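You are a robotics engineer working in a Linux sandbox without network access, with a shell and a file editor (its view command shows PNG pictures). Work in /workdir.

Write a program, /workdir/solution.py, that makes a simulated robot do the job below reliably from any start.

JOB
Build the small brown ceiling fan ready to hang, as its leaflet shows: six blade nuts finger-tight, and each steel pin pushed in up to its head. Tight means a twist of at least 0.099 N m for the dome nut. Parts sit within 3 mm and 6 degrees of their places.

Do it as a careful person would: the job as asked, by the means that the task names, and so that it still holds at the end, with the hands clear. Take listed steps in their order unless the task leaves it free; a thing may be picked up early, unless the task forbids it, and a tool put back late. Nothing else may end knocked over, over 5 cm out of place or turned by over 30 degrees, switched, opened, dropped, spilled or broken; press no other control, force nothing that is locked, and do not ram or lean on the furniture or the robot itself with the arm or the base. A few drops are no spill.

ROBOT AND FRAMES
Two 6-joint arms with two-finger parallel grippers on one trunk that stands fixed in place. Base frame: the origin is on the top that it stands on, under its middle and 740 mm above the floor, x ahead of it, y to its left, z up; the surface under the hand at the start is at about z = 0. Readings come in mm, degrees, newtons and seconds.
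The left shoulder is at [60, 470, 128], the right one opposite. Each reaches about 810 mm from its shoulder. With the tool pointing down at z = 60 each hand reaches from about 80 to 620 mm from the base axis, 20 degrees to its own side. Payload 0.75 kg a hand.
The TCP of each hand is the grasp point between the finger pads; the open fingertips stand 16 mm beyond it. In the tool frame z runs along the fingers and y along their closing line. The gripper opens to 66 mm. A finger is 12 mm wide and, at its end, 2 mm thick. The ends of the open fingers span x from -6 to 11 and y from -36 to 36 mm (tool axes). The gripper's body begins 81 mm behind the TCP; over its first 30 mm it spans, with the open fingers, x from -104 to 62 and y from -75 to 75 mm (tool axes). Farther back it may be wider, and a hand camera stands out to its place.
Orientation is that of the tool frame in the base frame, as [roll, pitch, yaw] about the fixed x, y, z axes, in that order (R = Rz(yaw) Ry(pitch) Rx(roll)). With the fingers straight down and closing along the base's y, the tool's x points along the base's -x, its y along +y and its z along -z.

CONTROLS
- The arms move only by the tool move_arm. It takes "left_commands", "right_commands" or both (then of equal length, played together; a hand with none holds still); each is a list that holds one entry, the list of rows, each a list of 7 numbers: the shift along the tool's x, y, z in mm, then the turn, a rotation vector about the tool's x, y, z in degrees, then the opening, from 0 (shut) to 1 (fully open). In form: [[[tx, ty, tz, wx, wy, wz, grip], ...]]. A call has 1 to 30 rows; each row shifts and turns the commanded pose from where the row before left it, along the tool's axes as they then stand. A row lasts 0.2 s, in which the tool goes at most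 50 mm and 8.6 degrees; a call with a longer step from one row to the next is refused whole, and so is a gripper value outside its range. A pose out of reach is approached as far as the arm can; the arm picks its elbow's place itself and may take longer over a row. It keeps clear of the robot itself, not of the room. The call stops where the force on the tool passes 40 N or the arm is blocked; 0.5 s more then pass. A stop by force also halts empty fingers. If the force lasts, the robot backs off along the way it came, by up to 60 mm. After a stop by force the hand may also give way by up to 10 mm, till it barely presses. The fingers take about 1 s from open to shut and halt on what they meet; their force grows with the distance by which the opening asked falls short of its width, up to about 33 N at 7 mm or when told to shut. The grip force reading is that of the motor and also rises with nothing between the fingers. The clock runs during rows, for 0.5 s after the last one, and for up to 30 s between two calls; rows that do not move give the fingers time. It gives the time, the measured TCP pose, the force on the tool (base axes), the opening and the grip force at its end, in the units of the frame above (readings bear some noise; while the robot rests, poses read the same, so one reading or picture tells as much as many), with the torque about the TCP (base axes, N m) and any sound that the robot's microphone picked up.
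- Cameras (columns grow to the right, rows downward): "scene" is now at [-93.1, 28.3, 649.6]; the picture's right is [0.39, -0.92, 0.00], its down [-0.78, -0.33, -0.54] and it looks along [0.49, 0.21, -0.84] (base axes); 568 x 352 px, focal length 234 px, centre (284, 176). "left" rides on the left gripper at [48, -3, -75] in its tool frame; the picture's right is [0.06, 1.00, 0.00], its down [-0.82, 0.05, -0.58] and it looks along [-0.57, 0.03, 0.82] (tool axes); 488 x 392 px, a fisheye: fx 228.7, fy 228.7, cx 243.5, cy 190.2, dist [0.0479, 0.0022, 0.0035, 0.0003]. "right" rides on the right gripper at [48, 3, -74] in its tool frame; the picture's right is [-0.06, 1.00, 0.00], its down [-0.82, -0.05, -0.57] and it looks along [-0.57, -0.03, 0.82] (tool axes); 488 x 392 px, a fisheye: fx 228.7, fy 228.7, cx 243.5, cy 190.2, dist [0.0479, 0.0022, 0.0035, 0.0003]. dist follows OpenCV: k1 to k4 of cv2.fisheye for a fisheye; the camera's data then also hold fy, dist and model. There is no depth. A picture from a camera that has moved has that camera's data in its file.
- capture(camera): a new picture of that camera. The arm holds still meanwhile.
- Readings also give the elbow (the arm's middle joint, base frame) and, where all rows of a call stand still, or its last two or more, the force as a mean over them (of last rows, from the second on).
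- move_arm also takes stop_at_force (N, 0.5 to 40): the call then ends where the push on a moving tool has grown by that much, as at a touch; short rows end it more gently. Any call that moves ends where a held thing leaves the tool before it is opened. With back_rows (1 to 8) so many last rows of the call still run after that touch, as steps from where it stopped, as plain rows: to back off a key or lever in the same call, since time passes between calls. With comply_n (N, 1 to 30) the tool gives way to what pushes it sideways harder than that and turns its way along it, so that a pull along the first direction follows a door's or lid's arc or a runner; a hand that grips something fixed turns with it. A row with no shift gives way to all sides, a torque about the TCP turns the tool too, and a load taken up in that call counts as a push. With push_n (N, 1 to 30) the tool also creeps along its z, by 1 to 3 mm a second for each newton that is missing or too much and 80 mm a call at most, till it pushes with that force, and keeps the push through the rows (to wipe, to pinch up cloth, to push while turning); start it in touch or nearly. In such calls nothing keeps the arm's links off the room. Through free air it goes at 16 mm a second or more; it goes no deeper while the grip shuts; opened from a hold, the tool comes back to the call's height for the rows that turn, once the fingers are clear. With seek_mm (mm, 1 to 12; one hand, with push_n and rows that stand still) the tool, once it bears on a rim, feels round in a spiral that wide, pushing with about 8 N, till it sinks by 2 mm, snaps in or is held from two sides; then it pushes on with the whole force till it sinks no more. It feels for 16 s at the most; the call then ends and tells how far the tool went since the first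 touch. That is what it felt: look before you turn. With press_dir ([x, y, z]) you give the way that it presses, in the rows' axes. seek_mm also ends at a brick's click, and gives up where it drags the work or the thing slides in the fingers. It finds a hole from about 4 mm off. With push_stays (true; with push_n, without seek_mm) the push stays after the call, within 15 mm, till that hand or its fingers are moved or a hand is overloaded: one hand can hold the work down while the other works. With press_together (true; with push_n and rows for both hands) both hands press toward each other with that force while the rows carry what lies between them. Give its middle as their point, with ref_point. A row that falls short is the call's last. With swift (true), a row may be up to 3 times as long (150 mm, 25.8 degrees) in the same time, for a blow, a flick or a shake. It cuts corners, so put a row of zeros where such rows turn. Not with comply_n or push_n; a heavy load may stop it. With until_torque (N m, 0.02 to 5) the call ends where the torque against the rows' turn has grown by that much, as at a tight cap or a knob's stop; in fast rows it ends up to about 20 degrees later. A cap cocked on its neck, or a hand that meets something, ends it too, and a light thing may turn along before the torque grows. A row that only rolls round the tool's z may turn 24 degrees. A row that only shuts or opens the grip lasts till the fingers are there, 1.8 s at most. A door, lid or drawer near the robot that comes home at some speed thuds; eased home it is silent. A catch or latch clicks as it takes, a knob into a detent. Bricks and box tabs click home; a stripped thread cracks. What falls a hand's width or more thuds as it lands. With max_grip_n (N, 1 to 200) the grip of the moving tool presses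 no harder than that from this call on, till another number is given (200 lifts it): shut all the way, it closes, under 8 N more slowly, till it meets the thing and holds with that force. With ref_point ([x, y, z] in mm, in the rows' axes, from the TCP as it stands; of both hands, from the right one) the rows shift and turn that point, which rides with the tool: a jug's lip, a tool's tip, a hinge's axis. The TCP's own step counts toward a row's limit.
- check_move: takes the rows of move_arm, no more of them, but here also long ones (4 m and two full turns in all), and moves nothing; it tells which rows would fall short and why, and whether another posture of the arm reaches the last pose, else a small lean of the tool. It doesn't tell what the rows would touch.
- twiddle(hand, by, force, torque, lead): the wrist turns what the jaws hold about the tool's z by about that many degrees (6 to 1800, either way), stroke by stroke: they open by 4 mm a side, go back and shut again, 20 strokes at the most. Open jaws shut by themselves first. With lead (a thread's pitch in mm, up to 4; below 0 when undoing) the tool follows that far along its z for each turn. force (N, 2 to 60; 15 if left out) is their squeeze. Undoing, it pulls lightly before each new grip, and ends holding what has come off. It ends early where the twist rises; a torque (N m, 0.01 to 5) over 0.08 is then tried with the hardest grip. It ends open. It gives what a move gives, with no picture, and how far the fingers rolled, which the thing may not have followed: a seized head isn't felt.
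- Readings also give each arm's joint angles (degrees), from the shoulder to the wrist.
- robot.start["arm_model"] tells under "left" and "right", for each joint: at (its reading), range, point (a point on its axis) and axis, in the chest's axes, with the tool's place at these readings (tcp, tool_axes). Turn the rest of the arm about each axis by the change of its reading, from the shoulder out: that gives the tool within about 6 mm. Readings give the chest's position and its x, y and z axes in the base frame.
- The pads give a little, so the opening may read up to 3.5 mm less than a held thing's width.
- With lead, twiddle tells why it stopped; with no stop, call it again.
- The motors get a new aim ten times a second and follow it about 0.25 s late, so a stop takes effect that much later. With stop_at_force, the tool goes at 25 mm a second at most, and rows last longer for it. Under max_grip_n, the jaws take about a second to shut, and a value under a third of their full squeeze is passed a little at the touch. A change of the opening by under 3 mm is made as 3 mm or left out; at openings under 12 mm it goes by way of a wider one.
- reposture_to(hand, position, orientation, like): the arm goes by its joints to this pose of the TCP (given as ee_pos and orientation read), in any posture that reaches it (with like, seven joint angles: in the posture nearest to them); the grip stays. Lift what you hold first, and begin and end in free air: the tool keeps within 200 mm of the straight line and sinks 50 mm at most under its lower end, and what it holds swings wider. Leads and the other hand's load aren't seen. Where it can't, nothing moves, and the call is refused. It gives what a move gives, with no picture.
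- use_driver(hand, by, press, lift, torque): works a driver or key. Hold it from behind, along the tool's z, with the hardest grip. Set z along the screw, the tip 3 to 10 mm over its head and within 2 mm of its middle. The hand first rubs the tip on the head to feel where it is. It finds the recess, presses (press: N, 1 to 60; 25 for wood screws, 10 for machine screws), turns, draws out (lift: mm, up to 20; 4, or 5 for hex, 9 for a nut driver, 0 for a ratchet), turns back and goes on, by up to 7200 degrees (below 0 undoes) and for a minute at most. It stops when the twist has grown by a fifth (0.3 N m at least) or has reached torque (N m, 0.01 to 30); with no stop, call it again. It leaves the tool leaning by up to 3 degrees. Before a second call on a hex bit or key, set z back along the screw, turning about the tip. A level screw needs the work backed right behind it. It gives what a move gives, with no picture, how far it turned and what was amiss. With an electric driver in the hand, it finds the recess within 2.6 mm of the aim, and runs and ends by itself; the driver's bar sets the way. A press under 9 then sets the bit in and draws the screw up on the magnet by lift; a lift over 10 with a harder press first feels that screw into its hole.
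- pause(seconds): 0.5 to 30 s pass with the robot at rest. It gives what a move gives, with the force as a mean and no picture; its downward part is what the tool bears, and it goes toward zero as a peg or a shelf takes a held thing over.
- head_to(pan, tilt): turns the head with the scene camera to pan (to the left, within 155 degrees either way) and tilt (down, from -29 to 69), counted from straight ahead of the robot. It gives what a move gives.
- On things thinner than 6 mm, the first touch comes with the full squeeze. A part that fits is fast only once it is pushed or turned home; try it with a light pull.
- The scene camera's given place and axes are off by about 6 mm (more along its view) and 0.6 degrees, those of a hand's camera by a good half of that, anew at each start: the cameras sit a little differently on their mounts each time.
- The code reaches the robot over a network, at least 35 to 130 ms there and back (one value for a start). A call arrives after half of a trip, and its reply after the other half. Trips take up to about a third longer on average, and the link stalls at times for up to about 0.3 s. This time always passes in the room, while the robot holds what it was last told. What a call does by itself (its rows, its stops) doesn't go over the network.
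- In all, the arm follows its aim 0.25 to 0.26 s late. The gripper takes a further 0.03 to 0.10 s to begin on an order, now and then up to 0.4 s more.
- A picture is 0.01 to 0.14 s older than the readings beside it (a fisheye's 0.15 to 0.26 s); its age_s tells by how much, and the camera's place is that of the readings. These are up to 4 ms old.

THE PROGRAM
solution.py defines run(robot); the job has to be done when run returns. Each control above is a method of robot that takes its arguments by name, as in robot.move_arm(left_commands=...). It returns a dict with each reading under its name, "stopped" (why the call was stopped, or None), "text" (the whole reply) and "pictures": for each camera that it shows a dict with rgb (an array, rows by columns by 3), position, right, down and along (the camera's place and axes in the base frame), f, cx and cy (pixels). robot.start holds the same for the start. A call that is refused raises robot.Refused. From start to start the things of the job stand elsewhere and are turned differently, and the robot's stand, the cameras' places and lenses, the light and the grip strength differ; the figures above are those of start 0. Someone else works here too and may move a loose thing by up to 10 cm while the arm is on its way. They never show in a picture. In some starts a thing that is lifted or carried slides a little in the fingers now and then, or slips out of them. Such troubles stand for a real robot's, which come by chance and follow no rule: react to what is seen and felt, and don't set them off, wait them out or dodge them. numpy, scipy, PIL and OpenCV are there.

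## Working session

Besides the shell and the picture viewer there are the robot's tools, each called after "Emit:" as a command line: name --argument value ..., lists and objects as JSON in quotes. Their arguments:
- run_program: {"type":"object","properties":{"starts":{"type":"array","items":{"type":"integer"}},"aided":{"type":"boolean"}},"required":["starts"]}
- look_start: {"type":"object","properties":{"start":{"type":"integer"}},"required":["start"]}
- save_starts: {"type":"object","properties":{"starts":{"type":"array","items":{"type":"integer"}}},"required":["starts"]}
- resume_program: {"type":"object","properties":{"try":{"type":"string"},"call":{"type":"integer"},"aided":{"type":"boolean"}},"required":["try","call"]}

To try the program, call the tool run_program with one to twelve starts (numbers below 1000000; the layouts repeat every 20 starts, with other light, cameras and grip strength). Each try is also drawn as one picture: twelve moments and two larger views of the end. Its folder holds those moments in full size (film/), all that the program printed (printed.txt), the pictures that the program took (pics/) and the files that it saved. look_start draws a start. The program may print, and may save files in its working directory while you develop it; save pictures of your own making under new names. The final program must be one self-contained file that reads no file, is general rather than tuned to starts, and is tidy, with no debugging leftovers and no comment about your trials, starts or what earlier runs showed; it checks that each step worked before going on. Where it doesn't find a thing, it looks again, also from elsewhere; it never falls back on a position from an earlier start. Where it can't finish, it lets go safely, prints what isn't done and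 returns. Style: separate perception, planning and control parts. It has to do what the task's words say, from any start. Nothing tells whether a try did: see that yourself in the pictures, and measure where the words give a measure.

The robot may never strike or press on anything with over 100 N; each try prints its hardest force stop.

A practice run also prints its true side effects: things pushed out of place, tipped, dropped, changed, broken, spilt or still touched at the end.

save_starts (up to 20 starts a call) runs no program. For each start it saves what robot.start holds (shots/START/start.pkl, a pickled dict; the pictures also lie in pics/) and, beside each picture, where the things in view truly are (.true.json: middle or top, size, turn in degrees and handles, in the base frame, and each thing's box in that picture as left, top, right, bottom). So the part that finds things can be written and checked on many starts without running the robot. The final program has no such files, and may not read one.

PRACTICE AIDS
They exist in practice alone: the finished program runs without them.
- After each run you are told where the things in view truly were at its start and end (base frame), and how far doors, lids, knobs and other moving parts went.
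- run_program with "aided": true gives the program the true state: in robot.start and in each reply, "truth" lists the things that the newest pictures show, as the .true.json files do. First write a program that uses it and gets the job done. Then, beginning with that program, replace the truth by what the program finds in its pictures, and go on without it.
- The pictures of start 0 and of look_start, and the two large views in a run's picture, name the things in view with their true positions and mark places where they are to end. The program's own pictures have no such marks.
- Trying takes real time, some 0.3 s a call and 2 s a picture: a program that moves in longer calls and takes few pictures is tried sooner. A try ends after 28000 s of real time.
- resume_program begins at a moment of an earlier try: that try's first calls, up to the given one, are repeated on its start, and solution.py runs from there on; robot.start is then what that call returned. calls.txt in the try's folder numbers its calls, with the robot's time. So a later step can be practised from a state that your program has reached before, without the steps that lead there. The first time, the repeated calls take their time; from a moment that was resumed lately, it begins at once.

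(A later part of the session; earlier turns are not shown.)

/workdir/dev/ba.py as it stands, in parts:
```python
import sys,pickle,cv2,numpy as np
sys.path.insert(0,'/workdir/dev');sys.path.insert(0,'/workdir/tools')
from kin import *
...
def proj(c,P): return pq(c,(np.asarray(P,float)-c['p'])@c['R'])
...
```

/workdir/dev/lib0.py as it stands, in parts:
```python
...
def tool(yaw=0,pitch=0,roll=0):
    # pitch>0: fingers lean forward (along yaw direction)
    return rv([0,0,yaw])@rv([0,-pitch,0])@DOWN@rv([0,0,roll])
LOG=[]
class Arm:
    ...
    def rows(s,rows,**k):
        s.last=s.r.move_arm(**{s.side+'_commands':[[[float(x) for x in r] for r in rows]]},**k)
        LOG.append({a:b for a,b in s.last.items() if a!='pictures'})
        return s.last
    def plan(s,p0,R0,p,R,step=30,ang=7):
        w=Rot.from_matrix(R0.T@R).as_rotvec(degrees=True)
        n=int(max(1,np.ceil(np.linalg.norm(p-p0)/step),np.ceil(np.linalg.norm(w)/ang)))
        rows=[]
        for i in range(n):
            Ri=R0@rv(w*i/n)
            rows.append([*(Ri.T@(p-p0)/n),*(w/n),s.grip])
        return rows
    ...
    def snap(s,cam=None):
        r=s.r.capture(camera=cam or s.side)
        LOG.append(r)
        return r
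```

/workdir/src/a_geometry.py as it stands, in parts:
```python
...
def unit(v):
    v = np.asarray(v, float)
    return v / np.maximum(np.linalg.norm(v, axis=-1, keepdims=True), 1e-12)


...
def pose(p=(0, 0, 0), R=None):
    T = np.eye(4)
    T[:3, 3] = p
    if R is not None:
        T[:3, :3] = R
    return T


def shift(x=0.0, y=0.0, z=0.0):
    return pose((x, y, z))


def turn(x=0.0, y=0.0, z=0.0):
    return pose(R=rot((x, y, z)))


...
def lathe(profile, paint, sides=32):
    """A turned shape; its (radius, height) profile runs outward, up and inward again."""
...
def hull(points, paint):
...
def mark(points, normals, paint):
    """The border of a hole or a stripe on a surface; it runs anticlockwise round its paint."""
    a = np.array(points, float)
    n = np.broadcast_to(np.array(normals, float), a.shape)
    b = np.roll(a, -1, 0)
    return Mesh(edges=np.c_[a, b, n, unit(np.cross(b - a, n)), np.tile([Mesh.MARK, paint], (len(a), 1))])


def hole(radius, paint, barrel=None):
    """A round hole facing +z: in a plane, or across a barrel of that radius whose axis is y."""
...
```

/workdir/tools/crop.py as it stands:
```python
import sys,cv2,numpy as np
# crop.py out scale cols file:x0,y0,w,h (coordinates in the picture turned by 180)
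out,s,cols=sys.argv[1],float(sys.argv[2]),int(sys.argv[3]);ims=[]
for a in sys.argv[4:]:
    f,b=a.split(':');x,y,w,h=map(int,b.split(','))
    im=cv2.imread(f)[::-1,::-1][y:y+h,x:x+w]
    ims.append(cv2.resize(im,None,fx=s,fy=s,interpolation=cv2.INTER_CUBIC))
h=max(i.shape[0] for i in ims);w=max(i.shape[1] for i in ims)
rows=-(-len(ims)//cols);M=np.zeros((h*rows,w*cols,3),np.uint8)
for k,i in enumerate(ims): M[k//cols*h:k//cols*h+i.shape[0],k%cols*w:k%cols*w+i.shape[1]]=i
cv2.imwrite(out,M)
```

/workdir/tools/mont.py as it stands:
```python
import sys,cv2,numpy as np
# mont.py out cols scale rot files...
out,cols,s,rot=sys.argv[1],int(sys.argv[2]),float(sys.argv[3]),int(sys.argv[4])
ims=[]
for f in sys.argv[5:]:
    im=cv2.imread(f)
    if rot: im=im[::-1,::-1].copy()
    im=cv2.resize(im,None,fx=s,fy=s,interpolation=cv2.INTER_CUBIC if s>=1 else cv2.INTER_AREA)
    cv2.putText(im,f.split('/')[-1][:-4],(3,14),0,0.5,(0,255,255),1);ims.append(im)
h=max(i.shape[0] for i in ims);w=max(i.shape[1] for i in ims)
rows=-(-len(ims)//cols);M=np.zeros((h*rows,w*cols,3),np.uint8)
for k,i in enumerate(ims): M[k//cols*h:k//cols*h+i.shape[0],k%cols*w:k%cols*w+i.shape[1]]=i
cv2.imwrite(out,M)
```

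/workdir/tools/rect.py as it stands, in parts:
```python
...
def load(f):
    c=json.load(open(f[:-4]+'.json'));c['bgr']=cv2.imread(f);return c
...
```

View /workdir/view/a.png

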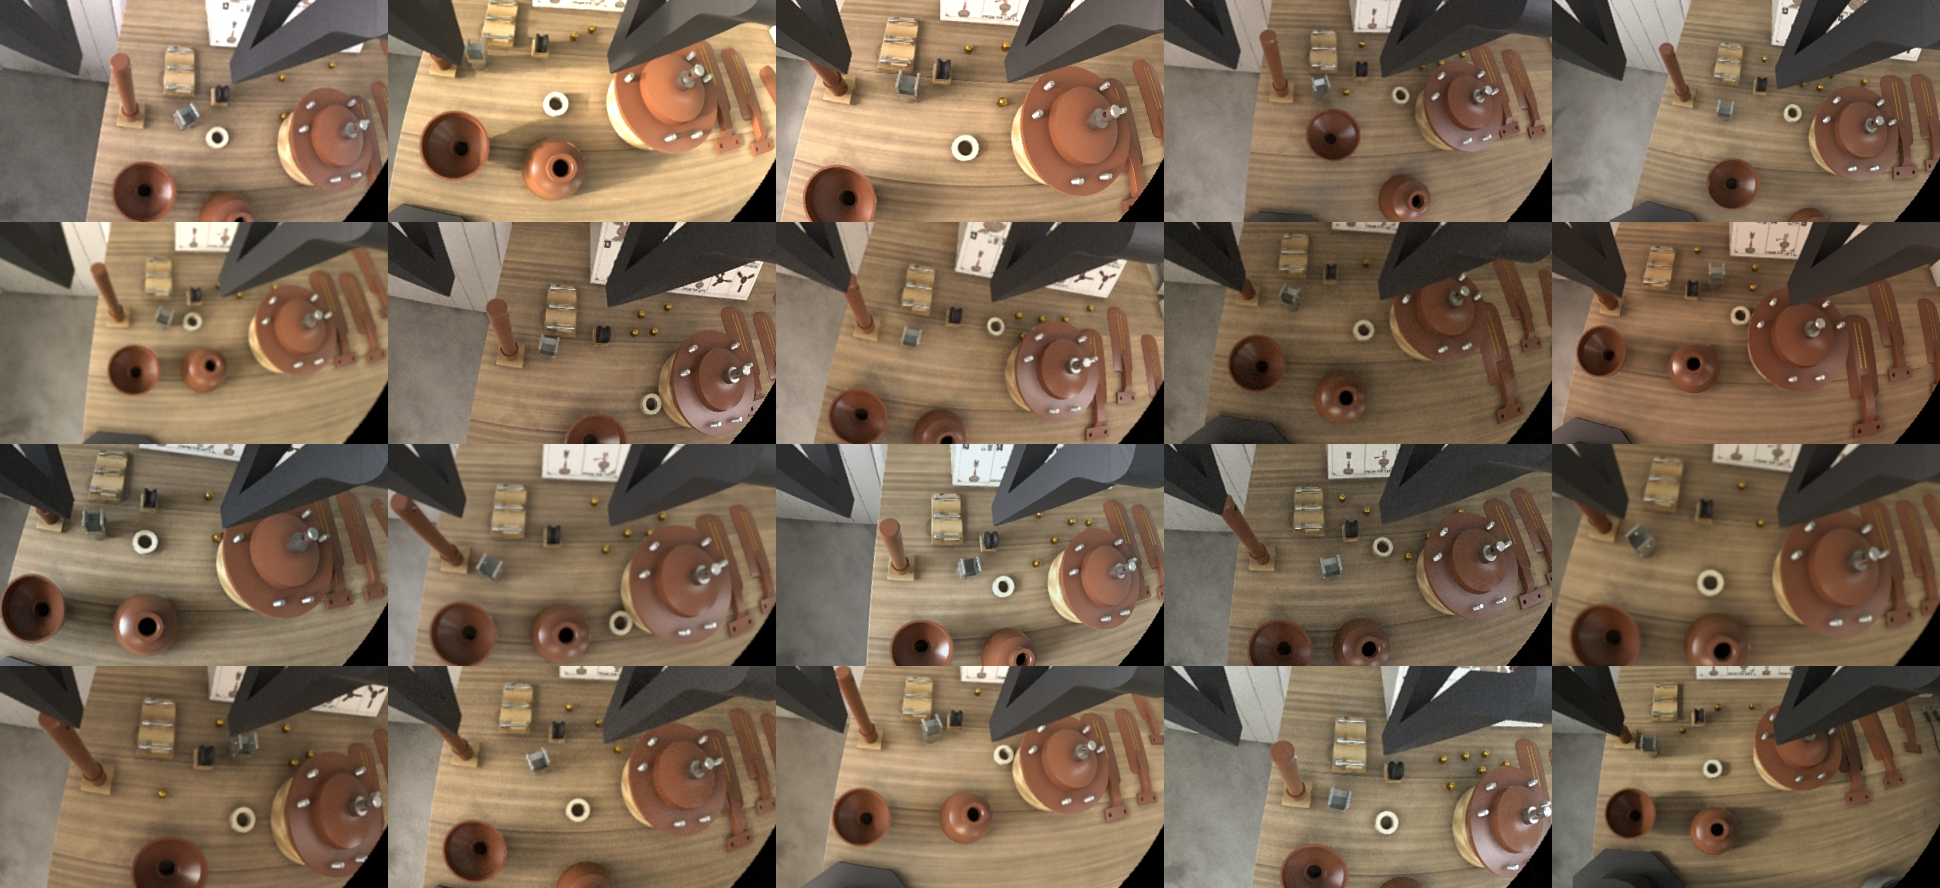

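```bash
cd /workdir; cat > dev/dims.py <<'E'
# fits dimensions of a parametrised mesh on pictures with known poses
import sys;sys.path[:0]=['/workdir/dev','/workdir/src']
from a_geometry import *
from ba import pq,proj,ray,tri,pickle
np.set_printoptions(precision=2,suppress=True,linewidth=200)
def hidden(eye,P,tris):
    if not len(tris) or not len(P): return np.zeros(len(P),bool)
    t=(tris-eye).astype(np.float32);n=np.cross(t[:,1]-t[:,0],t[:,2]-t[:,0]);d=(n*t[:,0]).sum(1);k=d<0;t,n,d=t[k],n[k],d[k];D=(P-eye).astype(np.float32)
    m=D@n.T<d
    for i in range(3): m&=D@np.cross(t[:,i],t[:,(i+1)%3]).T<=0
    return m.any(1)
def sample(c,M,extra=None,sp=2.5):
    e=M.edges;a,b,n1,n2=e[:,:3],e[:,3:6],e[:,6:9],e[:,9:12];v=unit(c['p']-(a+b)/2);f1=(n1*v).sum(1);f2=(n2*v).sum(1)
    sil=(f1>0)!=(f2>0);k=np.where(e[:,12]==2,f1>0.2,sil|((e[:,12]==1)&(f1>0)&(f2>0)));idx=np.nonzero(k)[0]
    L=np.linalg.norm(proj(c,a[idx])-proj(c,b[idx]),axis=1);L=np.minimum(L,400);cs=np.r_[0,np.cumsum(L)];s=np.arange(sp/2,cs[-1],sp);j=np.searchsorted(cs,s)-1;t=(s-cs[j])/L[j];i=idx[j]
    P=a[i]+t[:,None]*(b[i]-a[i]);out=np.where(e[i,12:13]==2,n1[i],unit(n1[i]+n2[i]))
    tr=M.triangles if extra is None else np.vstack([M.triangles,extra])
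    ok=~hidden(c['p'],P+0.2*out+0.3*v[i],tr);u=proj(c,P);ok&=(u[:,0]>5)&(u[:,0]<482)&(u[:,1]>5)&(u[:,1]<386)
    ui=np.clip(u.round().astype(int),0,[487,391]);ok&=c.get('mask',MASK)[ui[:,1],ui[:,0]]>0
    tg=unit(proj(c,P+0.01*unit(b[i]-a[i]))-u);n=np.c_[-tg[:,1],tg[:,0]]
    return i[ok],t[ok],u[ok],n[ok]
MASK=pickle.load(open('/workdir/dev/tracks0.pkl','rb'))[2]
def measure(c,u,n,sig):
    s=np.arange(-max(3,3*sig),max(3,3*sig)+.01,0.5);img=c.setdefault('sm',cv2.GaussianBlur(c['rgb'].astype(np.float32),(0,0),0.6))
    def at(o):
        q=(u[:,None]+(s+o)[None,:,None]*n[:,None]).astype(np.float32);return cv2.remap(img,q[...,0],q[...,1],cv2.INTER_CUBIC)
    g=np.linalg.norm(at(.5)-at(-.5),axis=2);pk=np.zeros_like(g,bool);pk[:,1:-1]=(g[:,1:-1]>g[:,:-2])&(g[:,1:-1]>=g[:,2:])
    w=pk*np.minimum(g,25)*np.exp(-s**2/2/sig**2);k=np.clip(w.argmax(1),1,len(s)-2);r=np.arange(len(u))
    a,b,d=g[r,k-1],g[r,k],g[r,k+1];off=s[k]+0.25*np.clip((a-d)/np.minimum(a-2*b+d,-1e-6),-1,1)
    return off,np.where(w.max(1)>0,np.clip((b-4)/15,0,1),0)
def fitdims(make,par,V,free,sigs=(4,3,2,1.5,1,1,.8),extra=None,maxd=1e9):
    par=dict(par)
    for sig in sigs:
        M=make(par);Ms=[make({**par,k:par[k]+0.003}) for k in free];J=[];r=[];W=[]
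        for c in V:
            if np.linalg.norm(M.triangles.reshape(-1,3).mean(0)-c['p'])>maxd: continue
            i,t,u,n=sample(c,M,extra)
            if len(i)<5: continue
            off,w=measure(c,u,n,sig)
            J.append(np.stack([((proj(c,m.edges[i,:3]+t[:,None]*(m.edges[i,3:6]-m.edges[i,:3]))-u)*n).sum(1)/0.003 if len(m.edges)==len(M.edges) else 0*off for m in Ms],1));r.append(off);W.append(w)
        J=np.vstack(J);r=np.concatenate(r);W=np.concatenate(W);J[abs(J)>30]=0;d=np.zeros(len(free))
        for _ in range(5):
            w=W/(1+((r-J@d)/(0.7*sig))**2)**2;H=J.T@(w[:,None]*J)+np.eye(len(free))*2;d=np.linalg.solve(H,J.T@(w*r))
        for k,x in zip(free,d): par[k]+=x
    print({k:round(float(v),2) for k,v in par.items()},'n',len(r),'med',np.median(abs(r[W>0.3])).round(2))
    return par
def show(M,V,out,size=150,s=3,cols=4,n=8,centre=None,pick=None,extra=None):
    ce=M.triangles.reshape(-1,3);ce=(ce.min(0)+ce.max(0))/2 if centre is None else np.array(centre);L=[]
    for k,c in enumerate(V):
        i,t,u,_=sample(c,M,extra,sp=2)
        if len(u)>10: L.append((len(u),k,u))
    L=sorted(L,key=lambda x:-x[0])[:n] if pick is None else [l for l in L if l[1] in pick];ims=[]
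    for _,k,u in L:
        c=V[k];m=proj(c,ce);A=np.array([[-s,0,s*size/2+s*m[0]],[0,-s,s*size/2+s*m[1]]],float);im=cv2.warpAffine(c['rgb'][...,::-1].copy(),A,(int(size*s),int(size*s)),flags=cv2.INTER_CUBIC)
        for p in u@A[:,:2].T+A[:,2]: cv2.circle(im,tuple(p.round().astype(int)),0,(0,255,0),-1)
        cv2.putText(im,str(k),(3,14),0,.5,(0,255,255));ims.append(im)
    while len(ims)%cols: ims.append(ims[0]*0)
    cv2.imwrite(out,np.vstack([np.hstack(ims[i:i+cols]) for i in range(0,len(ims),cols)]))
def motor(p):
    M=lathe([(0,30),(60,30),(p['R'],p['zr']),(p['R'],p['zd']),(p['rd'],p['zd']),(p['rd'],p['z1']),(p['rm'],p['z2']),(p['rc'],p['z3']),(p['rc'],p['zc']),(p['rs'],p['zc']),(p['rs'],p['zt']-p['ch']),(p['rs']-p['ch'],p['zt']),(0,p['zt'])],0,48)
    for a in (0,120,240):
        for y in (-1,1): M=M+lathe([(0,p['zd']),(p['sr'],p['zd']),(p['sr'],p['sz']-1),(p['sr']-1,p['sz']),(0,p['sz'])],1,12).at(turn(z=a)@shift(-p['sx'],y*p['sy']))
    for y in (-1,1): M=M+hole(p['hr'],0,p['rs']).at(shift(z=p['hz'])@turn(x=90*y))
    return M.at(shift(p['x'],p['y'])@turn(z=p['yaw']))
PM=dict(x=335,y=150,yaw=0,R=88,zr=66,zd=76,rd=48,z1=92,rm=30,z2=101,z3=105,rc=11,zc=114,rs=7,zt=138,ch=1.5,sr=3,sz=92,sx=68,sy=20,hr=3.3,hz=126)
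E
cd dev; python3 - <<'E'
from dims import *
V=pickle.load(open('V2.pkl','rb'))
p=fitdims(motor,PM,V[::2],'x y yaw zd z1 rd sz sx sy zc'.split(),sigs=(8,6,4,3,2))
p=fitdims(motor,p,V,[k for k in PM if k not in('rm',)],sigs=(2,1.5,1,1))
show(motor(p),V,'/workdir/view/a.png',size=260,s=2.2,cols=3,n=6)
E
```

```text
{'x': 334.63, 'y': 150.18, 'yaw': -0.01, 'R': 88.0, 'zr': 66.0, 'zd': 72.0, 'rd': 50.37, 'z1': 85.96, 'rm': 30.0, 'z2': 101.0, 'z3': 105.0, 'rc': 11.0, 'zc': 109.53, 'rs': 7.0, 'zt': 138.0, 'ch': 1.5, 'sr': 3.0, 'sz': 89.72, 'sx': 68.56, 'sy': 22.2, 'hr': 3.3, 'hz': 126.0} n 16913 med 0.46
{'x': 334.7, 'y': 150.03, 'yaw': 0.02, 'R': 88.08, 'zr': 63.99, 'zd': 72.09, 'rd': 50.17, 'z1': 86.09, 'rm': 30.0, 'z2': 98.0, 'z3': 110.15, 'rc': 12.02, 'zc': 110.18, 'rs': 7.51, 'zt': 138.2, 'ch': 1.76, 'sr': 3.83, 'sz': 88.67, 'sx': 68.68, 'sy': 22.26, 'hr': 3.29, 'hz': 125.35} n 36528 med 0.23
```

View /workdir/view/a.png

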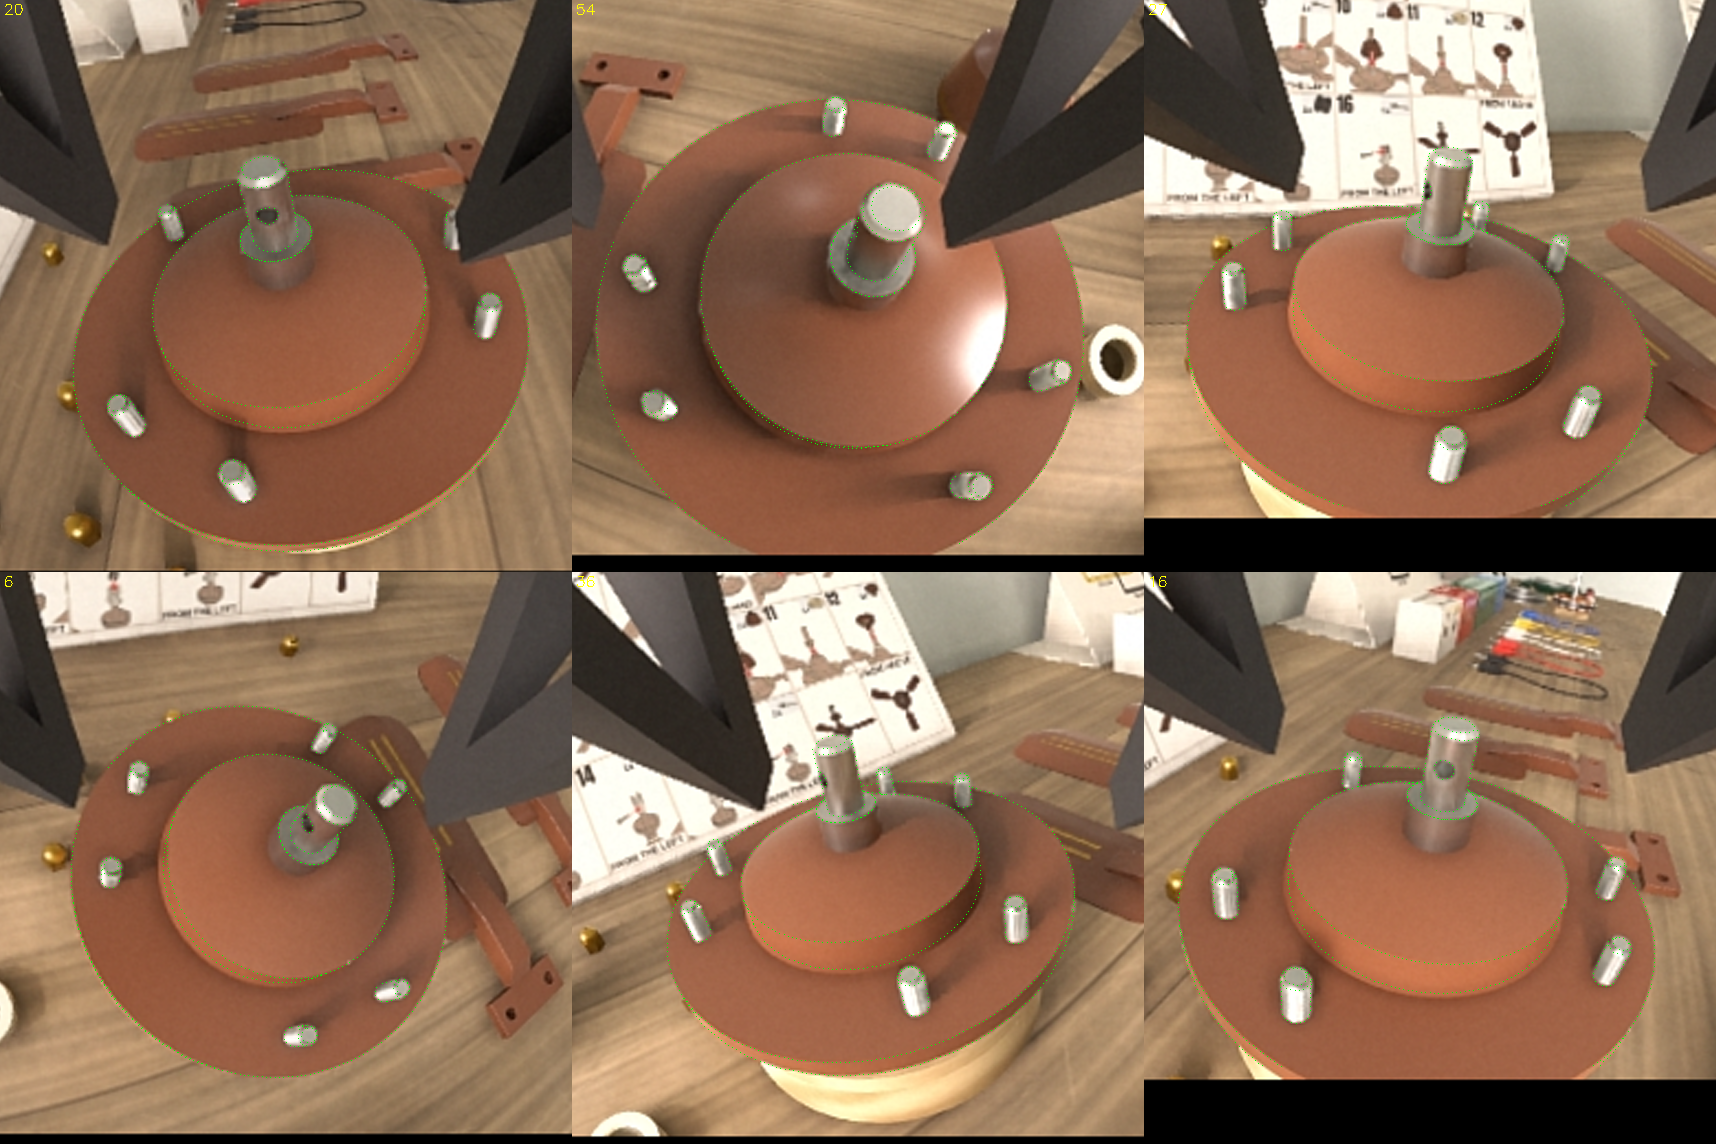

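```bash
cd /workdir/dev; cat >> dims.py <<'E'
PM=dict(x=335,y=150,yaw=0,R=88,zr=64,zd=72,rd=50,z1=86,rm=30,z2=95,z3=98,rc=12,zc=110,rs=7.5,zt=138,ch=1.7,sr=3.75,sz=88.5,sx=68.48,sy=22.25,hr=3.3,hz=125.2)
def placed(f): return lambda p:f(p).at(shift(p['x'],p['y'],p.get('z',0))@turn(z=p.get('yaw',0)))
BR,ST,BS,BK,CR,DK,YL=range(7)
def blade(p):
    # origin between the holes, underside; x toward the tip
    M=box((p['x0'],p['x1']),(-p['w'],p['w']),(0,p['t']),BR)
    for y in(-1,1): M=M+hole(p['hr'],DK).at(shift(0,y*p['hy'],p['t']))
    M=M+hull([(x,y*p['nw'],z) for x,z in[(p['a0'],p['az']),(p['a0'],0),(p['a1'],p['h']),(p['a2'],p['h2']),(p['a3'],p['h3']),(p['a3'],0)] for y in(-1,1)],BR)
    out=[(p['b0'],p['bw0']),(p['b1'],p['bw1']),(p['b2'],p['bw2']),(p['b3'],p['bw3']),(p['b4'],p['bw4'])]
    M=M+hull([(x,y*s,z) for x,y in out for s in(-1,1) for z in(0,p['bt'])],BR)
    for s in(-1,1):
        y=s*p['sy'];M=M+mark([(p['s0'],y-p['sw'],p['bt']),(p['s1'],y-p['sw'],p['bt']),(p['s1'],y+p['sw'],p['bt']),(p['s0'],y+p['sw'],p['bt'])],EZ,YL)
    return M
PB=dict(x0=-11,x1=12,w=34,t=5,hr=4.4,hy=22.25,nw=12,a0=12,az=5,a1=20,h=16,a2=60,h2=16,a3=110,h3=3,b0=62,bw0=27,b1=70,bw1=34,b2=205,bw2=40,b3=224,bw3=32,b4=233,bw4=10,bt=2,sy=6,sw=1.3,s0=125,s1=212)
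def bell(p): return lathe([(p['ri'],0),(p['R'],0),(p['r1'],p['z1']),(p['r2'],p['z2']),(p['r3'],p['z3']),(p['rn'],p['z4']),(p['rn'],p['H']),(p['ri'],p['H']),(p['ri'],0)],BR)
PBe=dict(ri=12,R=45,r1=43,z1=10,r2=38,z2=30,r3=29,z3=48,rn=18,z4=56,H=66)
def cup(p): return lathe([(p['ri'],0),(p['rn'],0),(p['rn'],p['z1']),(p['r2'],p['z2']),(p['R'],p['z3']),(p['R'],p['H']),(p['Ri'],p['H']),(p['Ri'],p['z4']),(p['ri'],p['z5']),(p['ri'],0)],BR)
PC=dict(ri=12,rn=18,z1=10,r2=34,z2=24,R=44,z3=42,H=54,Ri=40,z4=43,z5=14)
def ring(p): return lathe([(p['ri'],0),(p['R'],0),(p['R'],p['H']),(p['ri'],p['H']),(p['ri'],0)],CR)
PR=dict(ri=12,R=18,H=12)
def rod(p):
    M=lathe([(0,0),(p['R'],0),(p['R'],p['z1']),(p['r'],p['z1']),(p['r'],p['H']-p['ch']),(p['r']-p['ch'],p['H']),(0,p['H'])],BR)
    for y in(-1,1): M=M+hole(p['hr'],DK,p['R']).at(shift(z=p['h1'])@turn(x=90*y))+hole(p['hr'],DK,p['r']).at(shift(z=p['h2'])@turn(x=90*y))
    return M
PRo=dict(R=14,z1=40,r=11,H=190,ch=2,hr=3.4,h1=15,h2=177)
def pin(p): return lathe([(0,-p['hl']),(p['R'],-p['hl']),(p['R'],0),(p['r'],0),(p['r'],p['l1']),(p['rt'],p['l']),(0,p['l'])],ST,16).at(turn(x=90))
PP=dict(hl=10,R=6.5,r=3,l1=34,l=38,rt=1)
def reel(p): return lathe([(p['ri'],-p['w']),(p['r0'],-p['w']),(p['R'],-p['w1']),(p['R'],-p['w2']),(p['r'],-p['w3']),(p['r'],p['w3']),(p['R'],p['w2']),(p['R'],p['w1']),(p['r0'],p['w']),(p['ri'],p['w']),(p['ri'],-p['w'])],BK,24).at(turn(x=90))
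PRe=dict(ri=3.6,w=9.5,r0=14,R=15,w1=9,w2=6.5,r=10,w3=2.5)
def nut(p): return lathe([(0,0),(p['R'],0),(p['R'],p['h']),(0,p['h'])],BS,6)+lathe([(0,p['h']),(p['r'],p['h']),(p['r1'],p['z1']),(p['r2'],p['z2']),(0,p['H'])],BS,16)
PN=dict(R=7.5,h=8,r=6.2,r1=5.5,z1=11.5,r2=3,z2=14,H=15)
def shackle(p):
    M=lathe([(0,0),(p['R'],0),(p['R'],p['z1']),(0,p['z1'])],ST)
    for s in(-1,1):
        M=M+box((-p['cx'],p['cx']),(s*p['yi'],s*p['yo']),(p['z0'],p['H']),ST)
        M=M+hull([(s*x,y*p['yo'],z) for x,z in[(0,p['z0']),(p['cx'],p['z0']),(p['cx'],p['zv']),(0,p['zb'])] for y in(-1,1)],ST)
        M=M+hole(p['hr'],DK,p['R']).at(shift(z=p['h1'])@turn(x=90*s))+hole(p['hr'],DK).at(shift(0,-s*p['yo'],p['h2'])@turn(x=90*s))+hole(p['hr'],DK).at(shift(0,s*p['yi'],p['h2'])@turn(x=90*s))
    return M
PS=dict(R=14,z1=30,cx=14,yi=11,yo=14,z0=29,H=61,zv=38,zb=31,hr=3.4,h1=13,h2=49)
E
python3 - <<'E'
from dims import *
for s in '03':
    V=pickle.load(open(f'V{s}.pkl','rb'))
    def mk(p):
        M=motor(PM).at(shift(-335,-150));T=pose((p['x'],p['y'],p['z']),rot([p['rx'],p['ry'],p['yaw']])*(p['s']/100));return M.at(T)
    p=dict(x=335-(5 if s=='0' else 0),y=150+(5 if s=='0' else 0),z=0,yaw=-2 if s=='0' else 0,s=97 if s=='0' else 100,rx=0,ry=0)
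    p=fitdims(mk,p,V[:60],['x','y','yaw','s','z'],sigs=(8,6,4,3,2,1));p=fitdims(mk,p,V[:60],list(p),sigs=(1,1))
    R=rot([p['rx'],p['ry'],p['yaw']])
    for v in V: v['p']=R.T@(v['p']-[p['x'],p['y'],p['z']])/p['s']*100+[335,150,0];v['R']=R.T@v['R'];v.pop('sm',0)
    pickle.dump(V,open(f'W{s}.pkl','wb'))
V=pickle.load(open('W0.pkl','rb'));mt=motor(PM).triangles
p=fitdims(placed(blade),{**PB,'x':199,'y':-2,'yaw':-1},V,['x','y','yaw'],sigs=(4,3,2),extra=mt,maxd=300)
p=fitdims(placed(blade),p,V,[k for k in p if k not in('hy','az','b3')],sigs=(3,3,2,2,1.5,1,1),extra=mt,maxd=300)
show(placed(blade)(p),V,'/workdir/view/a.png',size=300,s=2,cols=3,pick=[64,65,66],centre=(260,0,0))
E
```

```text
{'x': 333.82, 'y': 160.0, 'z': -0.19, 'yaw': -2.31, 's': 96.39, 'rx': 0.0, 'ry': 0.0} n 36493 med 0.34
{'x': 333.69, 'y': 160.11, 'z': -0.25, 'yaw': -2.32, 's': 96.43, 'rx': 0.09, 'ry': 0.11} n 36496 med 0.33
{'x': 336.36, 'y': 150.03, 'z': -1.41, 'yaw': 0.26, 's': 98.94, 'rx': 0.0, 'ry': 0.0} n 35937 med 0.42
{'x': 335.12, 'y': 149.84, 'z': -1.92, 'yaw': 0.11, 's': 99.08, 'rx': -0.1, 'ry': 0.95} n 35908 med 0.3
{'x0': -11.0, 'x1': 12.0, 'w': 34.0, 't': 5.0, 'hr': 4.4, 'hy': 22.25, 'nw': 12.0, 'a0': 12.0, 'az': 5.0, 'a1': 20.0, 'h': 16.0, 'a2': 60.0, 'h2': 16.0, 'a3': 110.0, 'h3': 3.0, 'b0': 62.0, 'bw0': 27.0, 'b1': 70.0, 'bw1': 34.0, 'b2': 205.0, 'bw2': 40.0, 'b3': 224.0, 'bw3': 32.0, 'b4': 233.0, 'bw4': 10.0, 'bt': 2.0, 'sy': 6.0, 'sw': 1.3, 's0': 125.0, 's1': 212.0, 'x': 200.41, 'y': -2.62, 'yaw': -0.89} n 4863 med 0.96
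{'x0': -11.6, 'x1': 13.88, 'w': 33.08, 't': 6.74, 'hr': 3.85, 'hy': 22.25, 'nw': 10.74, 'a0': 13.05, 'az': 5.0, 'a1': 20.94, 'h': 16.44, 'a2': 59.09, 'h2': 16.46, 'a3': 109.68, 'h3': 7.04, 'b0': 60.21, 'bw0': 29.32, 'b1': 69.54, 'bw1': 35.54, 'b2': 207.62, 'bw2': 38.86, 'b3': 224.0, 'bw3': 32.85, 'b4': 233.78, 'bw4': 6.88, 'bt': 4.63, 'sy': 6.01, 'sw': 0.0, 's0': 125.07, 's1': 212.41, 'x': 200.49, 'y': -1.61, 'yaw': -0.93} n 4825 med 0.34
```

View /workdir/view/a.png

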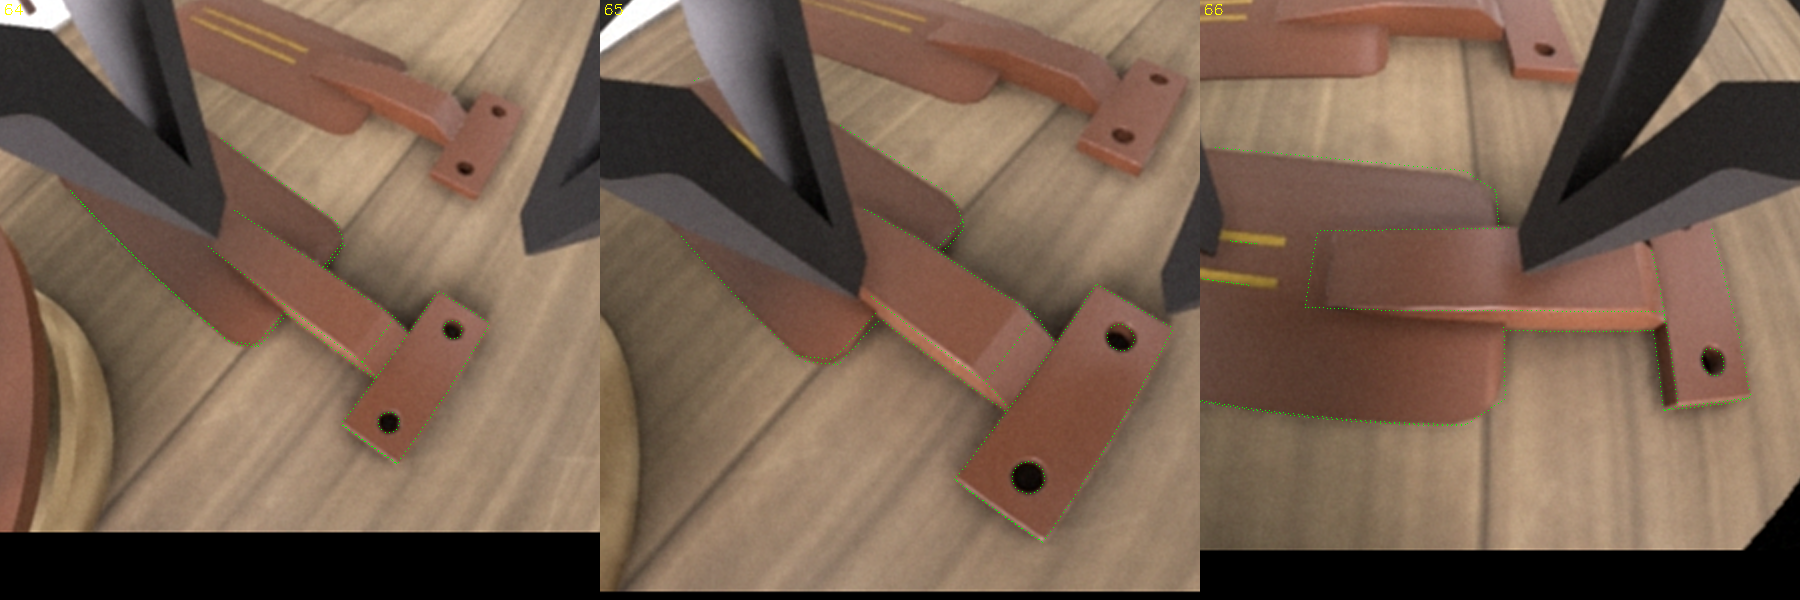

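```bash
cd /workdir; cat dev/lib0.py > solution.py; cat >> solution.py <<'E'
def run(robot):
    L=Arm(robot,'left');R=Arm(robot,'right')
    S={'p':L.p,'R':L.R}
    def to(p,R):
        p=np.array(p,float);rows=L.plan(S['p'],S['R'],p,R)+[[0,0,0,0,0,0,L.grip]]*3
        while rows: L.rows(rows[:30]);rows=rows[30:]
        S['p']=p;S['R']=R
        if L.last['stopped']:print('STOP',p,L.last['stopped'])
    def look(P,yaw,lean,d):
        Rt=tool(yaw,lean);to(np.array(P)-Rt@np.array([0,0,d]),Rt);L.snap()
    to([300,300,300],tool(-40,0))
    for P in ([220,-8,10],[300,-3,10],[390,3,10]):
        for yaw,lean,d in [(-60,0,100),(-90,15,100),(-110,0,110),(-30,10,110)]:
            if P[0]>250: d+=30
            look(P,yaw,lean,d)
    to([300,200,220],tool(-40,0))
    for yaw,lean,d in [(-90,0,70),(-90,35,90),(-60,45,110),(-120,30,90)]: look([165,229,45],yaw,lean,d)
    to([250,350,220],tool(-40,0))
    for yaw,lean,d in [(0,0,70),(-60,25,70),(-90,40,100),(-90,10,60),(-120,30,80)]: look([231,444,35],yaw,lean,d)
    to([300,330,220],tool(0,0))
    for yaw,lean,d in [(0,0,40),(-40,10,60),(20,25,60),(40,0,50)]: look([318,296,10],yaw,lean,d)
    for yaw,lean,d in [(0,0,55),(0,30,60),(30,20,60),(60,10,60),(60,30,70),(90,15,60),(10,40,70)]: look([392,378,40],yaw,lean,d)
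    for yaw,lean,d in [(0,0,45),(30,15,55),(70,10,45),(90,20,50),(110,15,50)]: look([430,335,23],yaw,lean,d)
    for yaw,lean,d in [(0,0,30),(30,15,40),(70,10,35),(90,25,40)]: look([479,292,8],yaw,lean,d)
    to([480,330,100],tool(60,0))
    for yaw,lean,d in [(60,0,50),(90,15,50),(110,20,50),(130,0,50),(45,0,70)]: look([500,405,15],yaw,lean,d)
    to([400,330,160],tool(70,20))
    for z,yaw,lean,d in [(40,80,20,120),(100,90,40,90),(170,90,45,50),(190,70,45,40),(190,40,45,40),(190,0,45,40),(120,0,45,70),(60,0,35,100)]: look([385,490,z],yaw,lean,d)
    to([280,400,300],tool(-40,0))
    to([400,200,330],tool(0,80))
    for g in (1,0.75,0.5,0.3,0.15,0):
        L.rows([[0,0,0,0,0,0,g]]);L.rows([[0,0,0,0,0,0,g]]*2);L.snap()
    pickle.dump((robot.start,LOG),open('log.pkl','wb'))
E
```

```text
(no output)
```

Emit:
run_program --starts '[2]' --aided true

```text
start 2: the program ran to its end; ended at 163 s after 134 calls; force stops 2, the hardest at 47 N; side effects: none; picture: runs/008_start2/film.png
truly, at the start (base frame, mm): short fan blade middle [315.0, -2.0, 8.0], turned 4.0 degrees; short fan blade middle [362.0, -120.0, 8.0], turned 2.0 degrees; short fan blade middle [323.0, -239.0, 8.0], turned 2.0 degrees; down rod middle [385.0, 490.0, 105.0], turned -90.0 degrees; steel pin middle [440.0, 410.0, 15.0], turned -177.0 degrees; bell canopy middle [165.0, 229.0, 33.0], turned -103.0 degrees; trim ring middle [318.0, 296.0, 6.0], turned -63.0 degrees; cup canopy middle [231.0, 444.0, 27.0], turned -58.0 degrees; shackle middle [392.0, 382.0, 31.0], turned -94.0 degrees; steel pin middle [480.0, 410.0, 15.0], turned -3.0 degrees; rubber reel middle [430.0, 335.0, 23.0], turned 0.0 degrees; steel pin middle [520.0, 410.0, 15.0], turned -177.0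 degrees; dome nut middle [389.0, 240.0, 8.0], turned -114.0 degrees; dome nut middle [479.0, 292.0, 8.0], turned -71.0 degrees; dome nut middle [490.0, 226.0, 8.0], turned -114.0 degrees; dome nut middle [460.0, 149.0, 8.0], turned -99.0 degrees
truly, at the end (base frame, mm): short fan blade middle [315.0, -2.0, 8.0], turned 4.0 degrees; short fan blade middle [362.0, -120.0, 8.0], turned 2.0 degrees; short fan blade middle [323.0, -239.0, 8.0], turned 2.0 degrees; down rod middle [385.0, 490.0, 105.0], turned -71.0 degrees; steel pin middle [440.0, 410.0, 15.0], turned -177.0 degrees; bell canopy middle [165.0, 229.0, 33.0], turned -103.0 degrees; trim ring middle [318.0, 296.0, 6.0], turned -63.0 degrees; cup canopy middle [233.0, 451.0, 27.0], turned -67.0 degrees; shackle middle [392.0, 382.0, 31.0], turned -94.0 degrees; steel pin middle [480.0, 410.0, 15.0], turned -3.0 degrees; rubber reel middle [445.0, 364.0, 10.0], turned 63.0 degrees; steel pin middle [520.0, 410.0, 15.0], turned -177.0 degrees; dome nut middle [479.0, 292.0, 8.0], turned -71.0 degrees; dome nut middle [490.0, 226.0, 8.0], turned -114.0 degrees; dome nut middle [460.0, 149.0, 8.0], turned -99.0 degrees; dome nut middle [513.0, 35.0, 8.0], turned -82.0 degrees
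STOP [318. 296.  50.] stopped in row 6 (left hand): the force on the tool passed its limit at 47 N (the readings are from after the stop); the commanded pose is now the measured one
STOP [430. 335.  68.] stopped in row 6 (left hand): the force on the tool passed its limit at 40 N (the readings are from after the stop); the commanded pose is now the measured one
```

```bash
cd /workdir; python3 - <<'E'
import pickle
st,L=pickle.load(open('runs/008_start2/log.pkl','rb'))
for i,r in enumerate(L):
    if r.get('stopped') or (i+2<len(L) and L[i+2].get('stopped')): print(i,r['t'],r['left_ee_pos'],r['left_orientation'],r['left_wrist_force'],r['left_joint angles'],r['left_elbow'])
E
ls runs/008_start2/film; python3 tools/mont.py view/a.png 3 0.8 0 runs/008_start2/film/0[3-8]*.png
```

```text
00_0s.png
01_14s.png
02_26s.png
03_47s.png
04_58s.png
05_73s.png
06_86s.png
07_98s.png
08_113s.png
09_134s.png
10_151s.png
11_163s.pngTraceback (most recent call last):
  File "<stdin>", line 4, in <module>
KeyError: 't'
```

View /workdir/view/a.png

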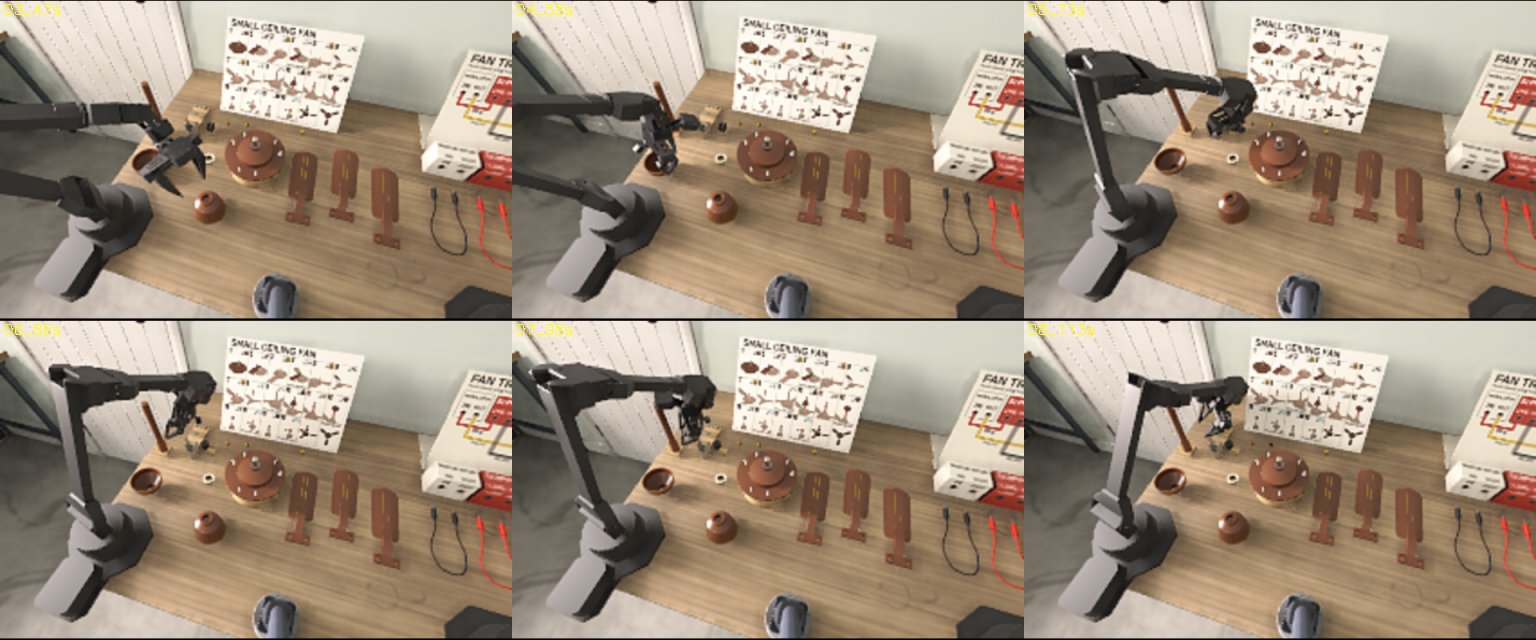

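```bash
cd /workdir; python3 - <<'E'
import pickle
st,L=pickle.load(open('runs/008_start2/log.pkl','rb'))
L=[r for r in L if 't' in r]
for i,r in enumerate(L):
    if r.get('stopped') or (i+1<len(L) and L[i+1].get('stopped')) or L[i-1].get('stopped'): print(i,r['t'],r['left_ee_pos'],r['left_orientation'],r['left_wrist_force'],r['left_joint angles'],r['left_elbow'])
E
cat dev/lib0.py > solution.py; cat >> solution.py <<'E'
def run(robot):
    L=Arm(robot,'left');R=Arm(robot,'right')
    def mk(A):
        S={'p':A.p,'R':A.R}
        def to(p,R):
            p=np.array(p,float);rows=A.plan(S['p'],S['R'],p,R)+[[0,0,0,0,0,0,A.grip]]*3
            while rows: A.rows(rows[:30]);rows=rows[30:]
            S['p']=p;S['R']=R
            if A.last['stopped']:print('STOP',p,A.last['stopped'])
        return to
    l,r=mk(L),mk(R)
    l([330,150,260],tool(-90,0)); r([330,-120,330],tool(90,55))
    for g in (1,0):
        L.grip=g
        for yaw in (-180,-135,-90,-45,0,90)[::1 if g else -1]:
            l([330,150,260],tool(yaw,0));R.snap()
    pickle.dump((robot.start,LOG),open('log.pkl','wb'))
E
```

```text
24 65.6 [396.7, 381.1, 123.8] [158.9, -3.7, -130.2] [-5.4, 0.9, -1.9] [17.5, 14.7, 0.0, 93.4, -4.8, 92.8, 67.2] [187.9, 430.1, 403.0]
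25 67.3 [393.1, 388.1, 35.5] [161.1, -4.1, -133.0] [-0.7, 0.3, -3.1] [16.6, 19.7, 0.0, 104.0, -4.9, 75.2, 64.9] [210.8, 425.0, 389.8]
26 69.7 [389.3, 382.9, 51.3] [168.0, -5.6, -173.4] [3.8, -0.5, -0.8] [19.6, 12.5, 0.0, 110.3, -8.9, 67.9, 29.8] [175.9, 429.1, 407.8]
35 92.0 [376.6, 450.3, 95.3] [155.2, 36.7, -138.3] [3.5, -1.9, -0.4] [27.8, 5.8, 0.0, 121.0, -42.8, 74.2, 97.9] [139.0, 428.0, 419.9]
36 93.7 [407.4, 462.5, 71.5] [158.9, 12.1, -131.8] [4.4, -2.8, -1.3] [12.7, 13.2, 0.0, 107.4, -21.0, 74.1, 71.6] [182.9, 442.1, 407.0]
37 96.0 [404.2, 449.8, 78.8] [166.7, 36.0, -105.4] [-3.3, 1.3, -0.2] [21.7, 15.1, 0.0, 108.5, -33.6, 78.9, 113.9] [186.1, 419.9, 402.1]
```

Emit:
run_program --starts '[2]' --aided true

```text
start 2: the program ran to its end; ended at 43 s after 26 calls; force stops 0; side effects: none; picture: runs/009_start2/film.png
truly, at the start (base frame, mm): short fan blade middle [315.0, -2.0, 8.0], turned 4.0 degrees; short fan blade middle [362.0, -120.0, 8.0], turned 2.0 degrees; short fan blade middle [323.0, -239.0, 8.0], turned 2.0 degrees; down rod middle [385.0, 490.0, 105.0], turned -90.0 degrees; steel pin middle [440.0, 410.0, 15.0], turned -177.0 degrees; bell canopy middle [165.0, 229.0, 33.0], turned -103.0 degrees; trim ring middle [318.0, 296.0, 6.0], turned -63.0 degrees; cup canopy middle [231.0, 444.0, 27.0], turned -58.0 degrees; shackle middle [392.0, 382.0, 31.0], turned -94.0 degrees; steel pin middle [480.0, 410.0, 15.0], turned -3.0 degrees; rubber reel middle [430.0, 335.0, 23.0], turned 0.0 degrees; steel pin middle [520.0, 410.0, 15.0], turned -177.0 degrees; dome nut middle [389.0, 240.0, 8.0], turned -114.0 degrees; dome nut middle [479.0, 292.0, 8.0], turned -71.0 degrees; dome nut middle [490.0, 226.0,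 8.0], turned -114.0 degrees; dome nut middle [460.0, 149.0, 8.0], turned -99.0 degrees
truly, at the end (base frame, mm): short fan blade middle [315.0, -2.0, 8.0], turned 4.0 degrees; short fan blade middle [362.0, -120.0, 8.0], turned 2.0 degrees; short fan blade middle [323.0, -239.0, 8.0], turned 2.0 degrees; down rod middle [385.0, 490.0, 105.0], turned -90.0 degrees; steel pin middle [440.0, 410.0, 15.0], turned -177.0 degrees; bell canopy middle [165.0, 229.0, 33.0], turned -103.0 degrees; trim ring middle [318.0, 296.0, 6.0], turned -63.0 degrees; cup canopy middle [231.0, 444.0, 27.0], turned -58.0 degrees; shackle middle [392.0, 382.0, 31.0], turned -94.0 degrees; steel pin middle [480.0, 410.0, 15.0], turned -3.0 degrees; rubber reel middle [430.0, 335.0, 23.0], turned 0.0 degrees; steel pin middle [520.0, 410.0, 15.0], turned -177.0 degrees; dome nut middle [389.0, 240.0, 8.0], turned -114.0 degrees; dome nut middle [479.0, 292.0, 8.0], turned -71.0 degrees; dome nut middle [490.0, 226.0, 8.0], turned -114.0 degrees; dome nut middle [460.0, 149.0, 8.0], turned -99.0 degrees
```

```bash
cd /workdir; python3 - <<'E'
import pickle
st,L=pickle.load(open('runs/008_start2/log.pkl','rb'))
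L=[r for r in L if 't' in r]
for i,r in enumerate(L[:25]):
    x=[l for l in r['text'].split('\n') if not l.startswith(('left_','right_','t:','chest','head','truth')) and 'allow a turn' not in l]
    if x or i>17: print(i,r['left_ee_pos'],r['left_joint angles'],x, [k for k in r if k not in L[0]])
E
fs=($(ls runs/009_start2/pics/*right.png)); python3 tools/crop.py view/a.png 1.5 4 $(for i in 1 2 3 5 6 8 10 12; do echo ${fs[$i]}:100,20,290,290; done)
```

```text
9 [386.9, 5.8, 141.8] [55.1, 56.4, 0.0, 14.8, -0.8, 108.5, -3.4] ['left hand out of reach, approached as far as the arm can: row 5 (row 5: the arm is stretched; short by 6.0 mm and 2.0 degrees)'] ['left hand out of reach, approached as far as the arm can']
11 [384.7, 5.6, 151.5] [55.0, 55.4, 0.0, 14.8, 0.0, 108.7, -52.5] ['left hand out of reach, approached as far as the arm can: row 4 (row 4: the arm is stretched; short by 3.0 mm and 1.0 degrees)'] ['left hand out of reach, approached as far as the arm can']
18 [227.3, 347.3, 211.1] [35.7, -29.5, 0.0, 121.0, 0.5, 87.5, -2.2] [] []
19 [206.4, 437.5, 96.9] [11.4, -36.9, 0.0, 147.8, 0.8, 68.5, 13.1] [] []
20 [197.5, 455.8, 92.2] [-20.0, -48.7, 0.0, 156.1, 19.1, 66.5, -65.5] ["left hand out of reach, approached as far as the arm can: row 8 (row 8: the arm would meet the robot's body; short by 3.0 mm and 6.0 degrees)"] ['left hand out of reach, approached as far as the arm can']
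21 [197.1, 456.6, 92.3] [-22.0, -48.7, 0.0, 156.3, 20.2, 67.1, -68.6] ["left hand out of reach, approached as far as the arm can: row 1 (row 1: the arm would meet the robot's body; short by 8.0 mm and 6.0 degrees)"] ['left hand out of reach, approached as far as the arm can']
22 [227.1, 427.2, 55.7] [15.8, -16.5, 0.0, 143.6, -1.4, 64.2, -24.0] [] []
23 [225.5, 453.9, 73.7] [-12.7, -21.6, 0.0, 145.2, 16.3, 68.3, -87.7] [] []
24 [396.7, 381.1, 123.8] [17.5, 14.7, 0.0, 93.4, -4.8, 92.8, 67.2] [] []
```

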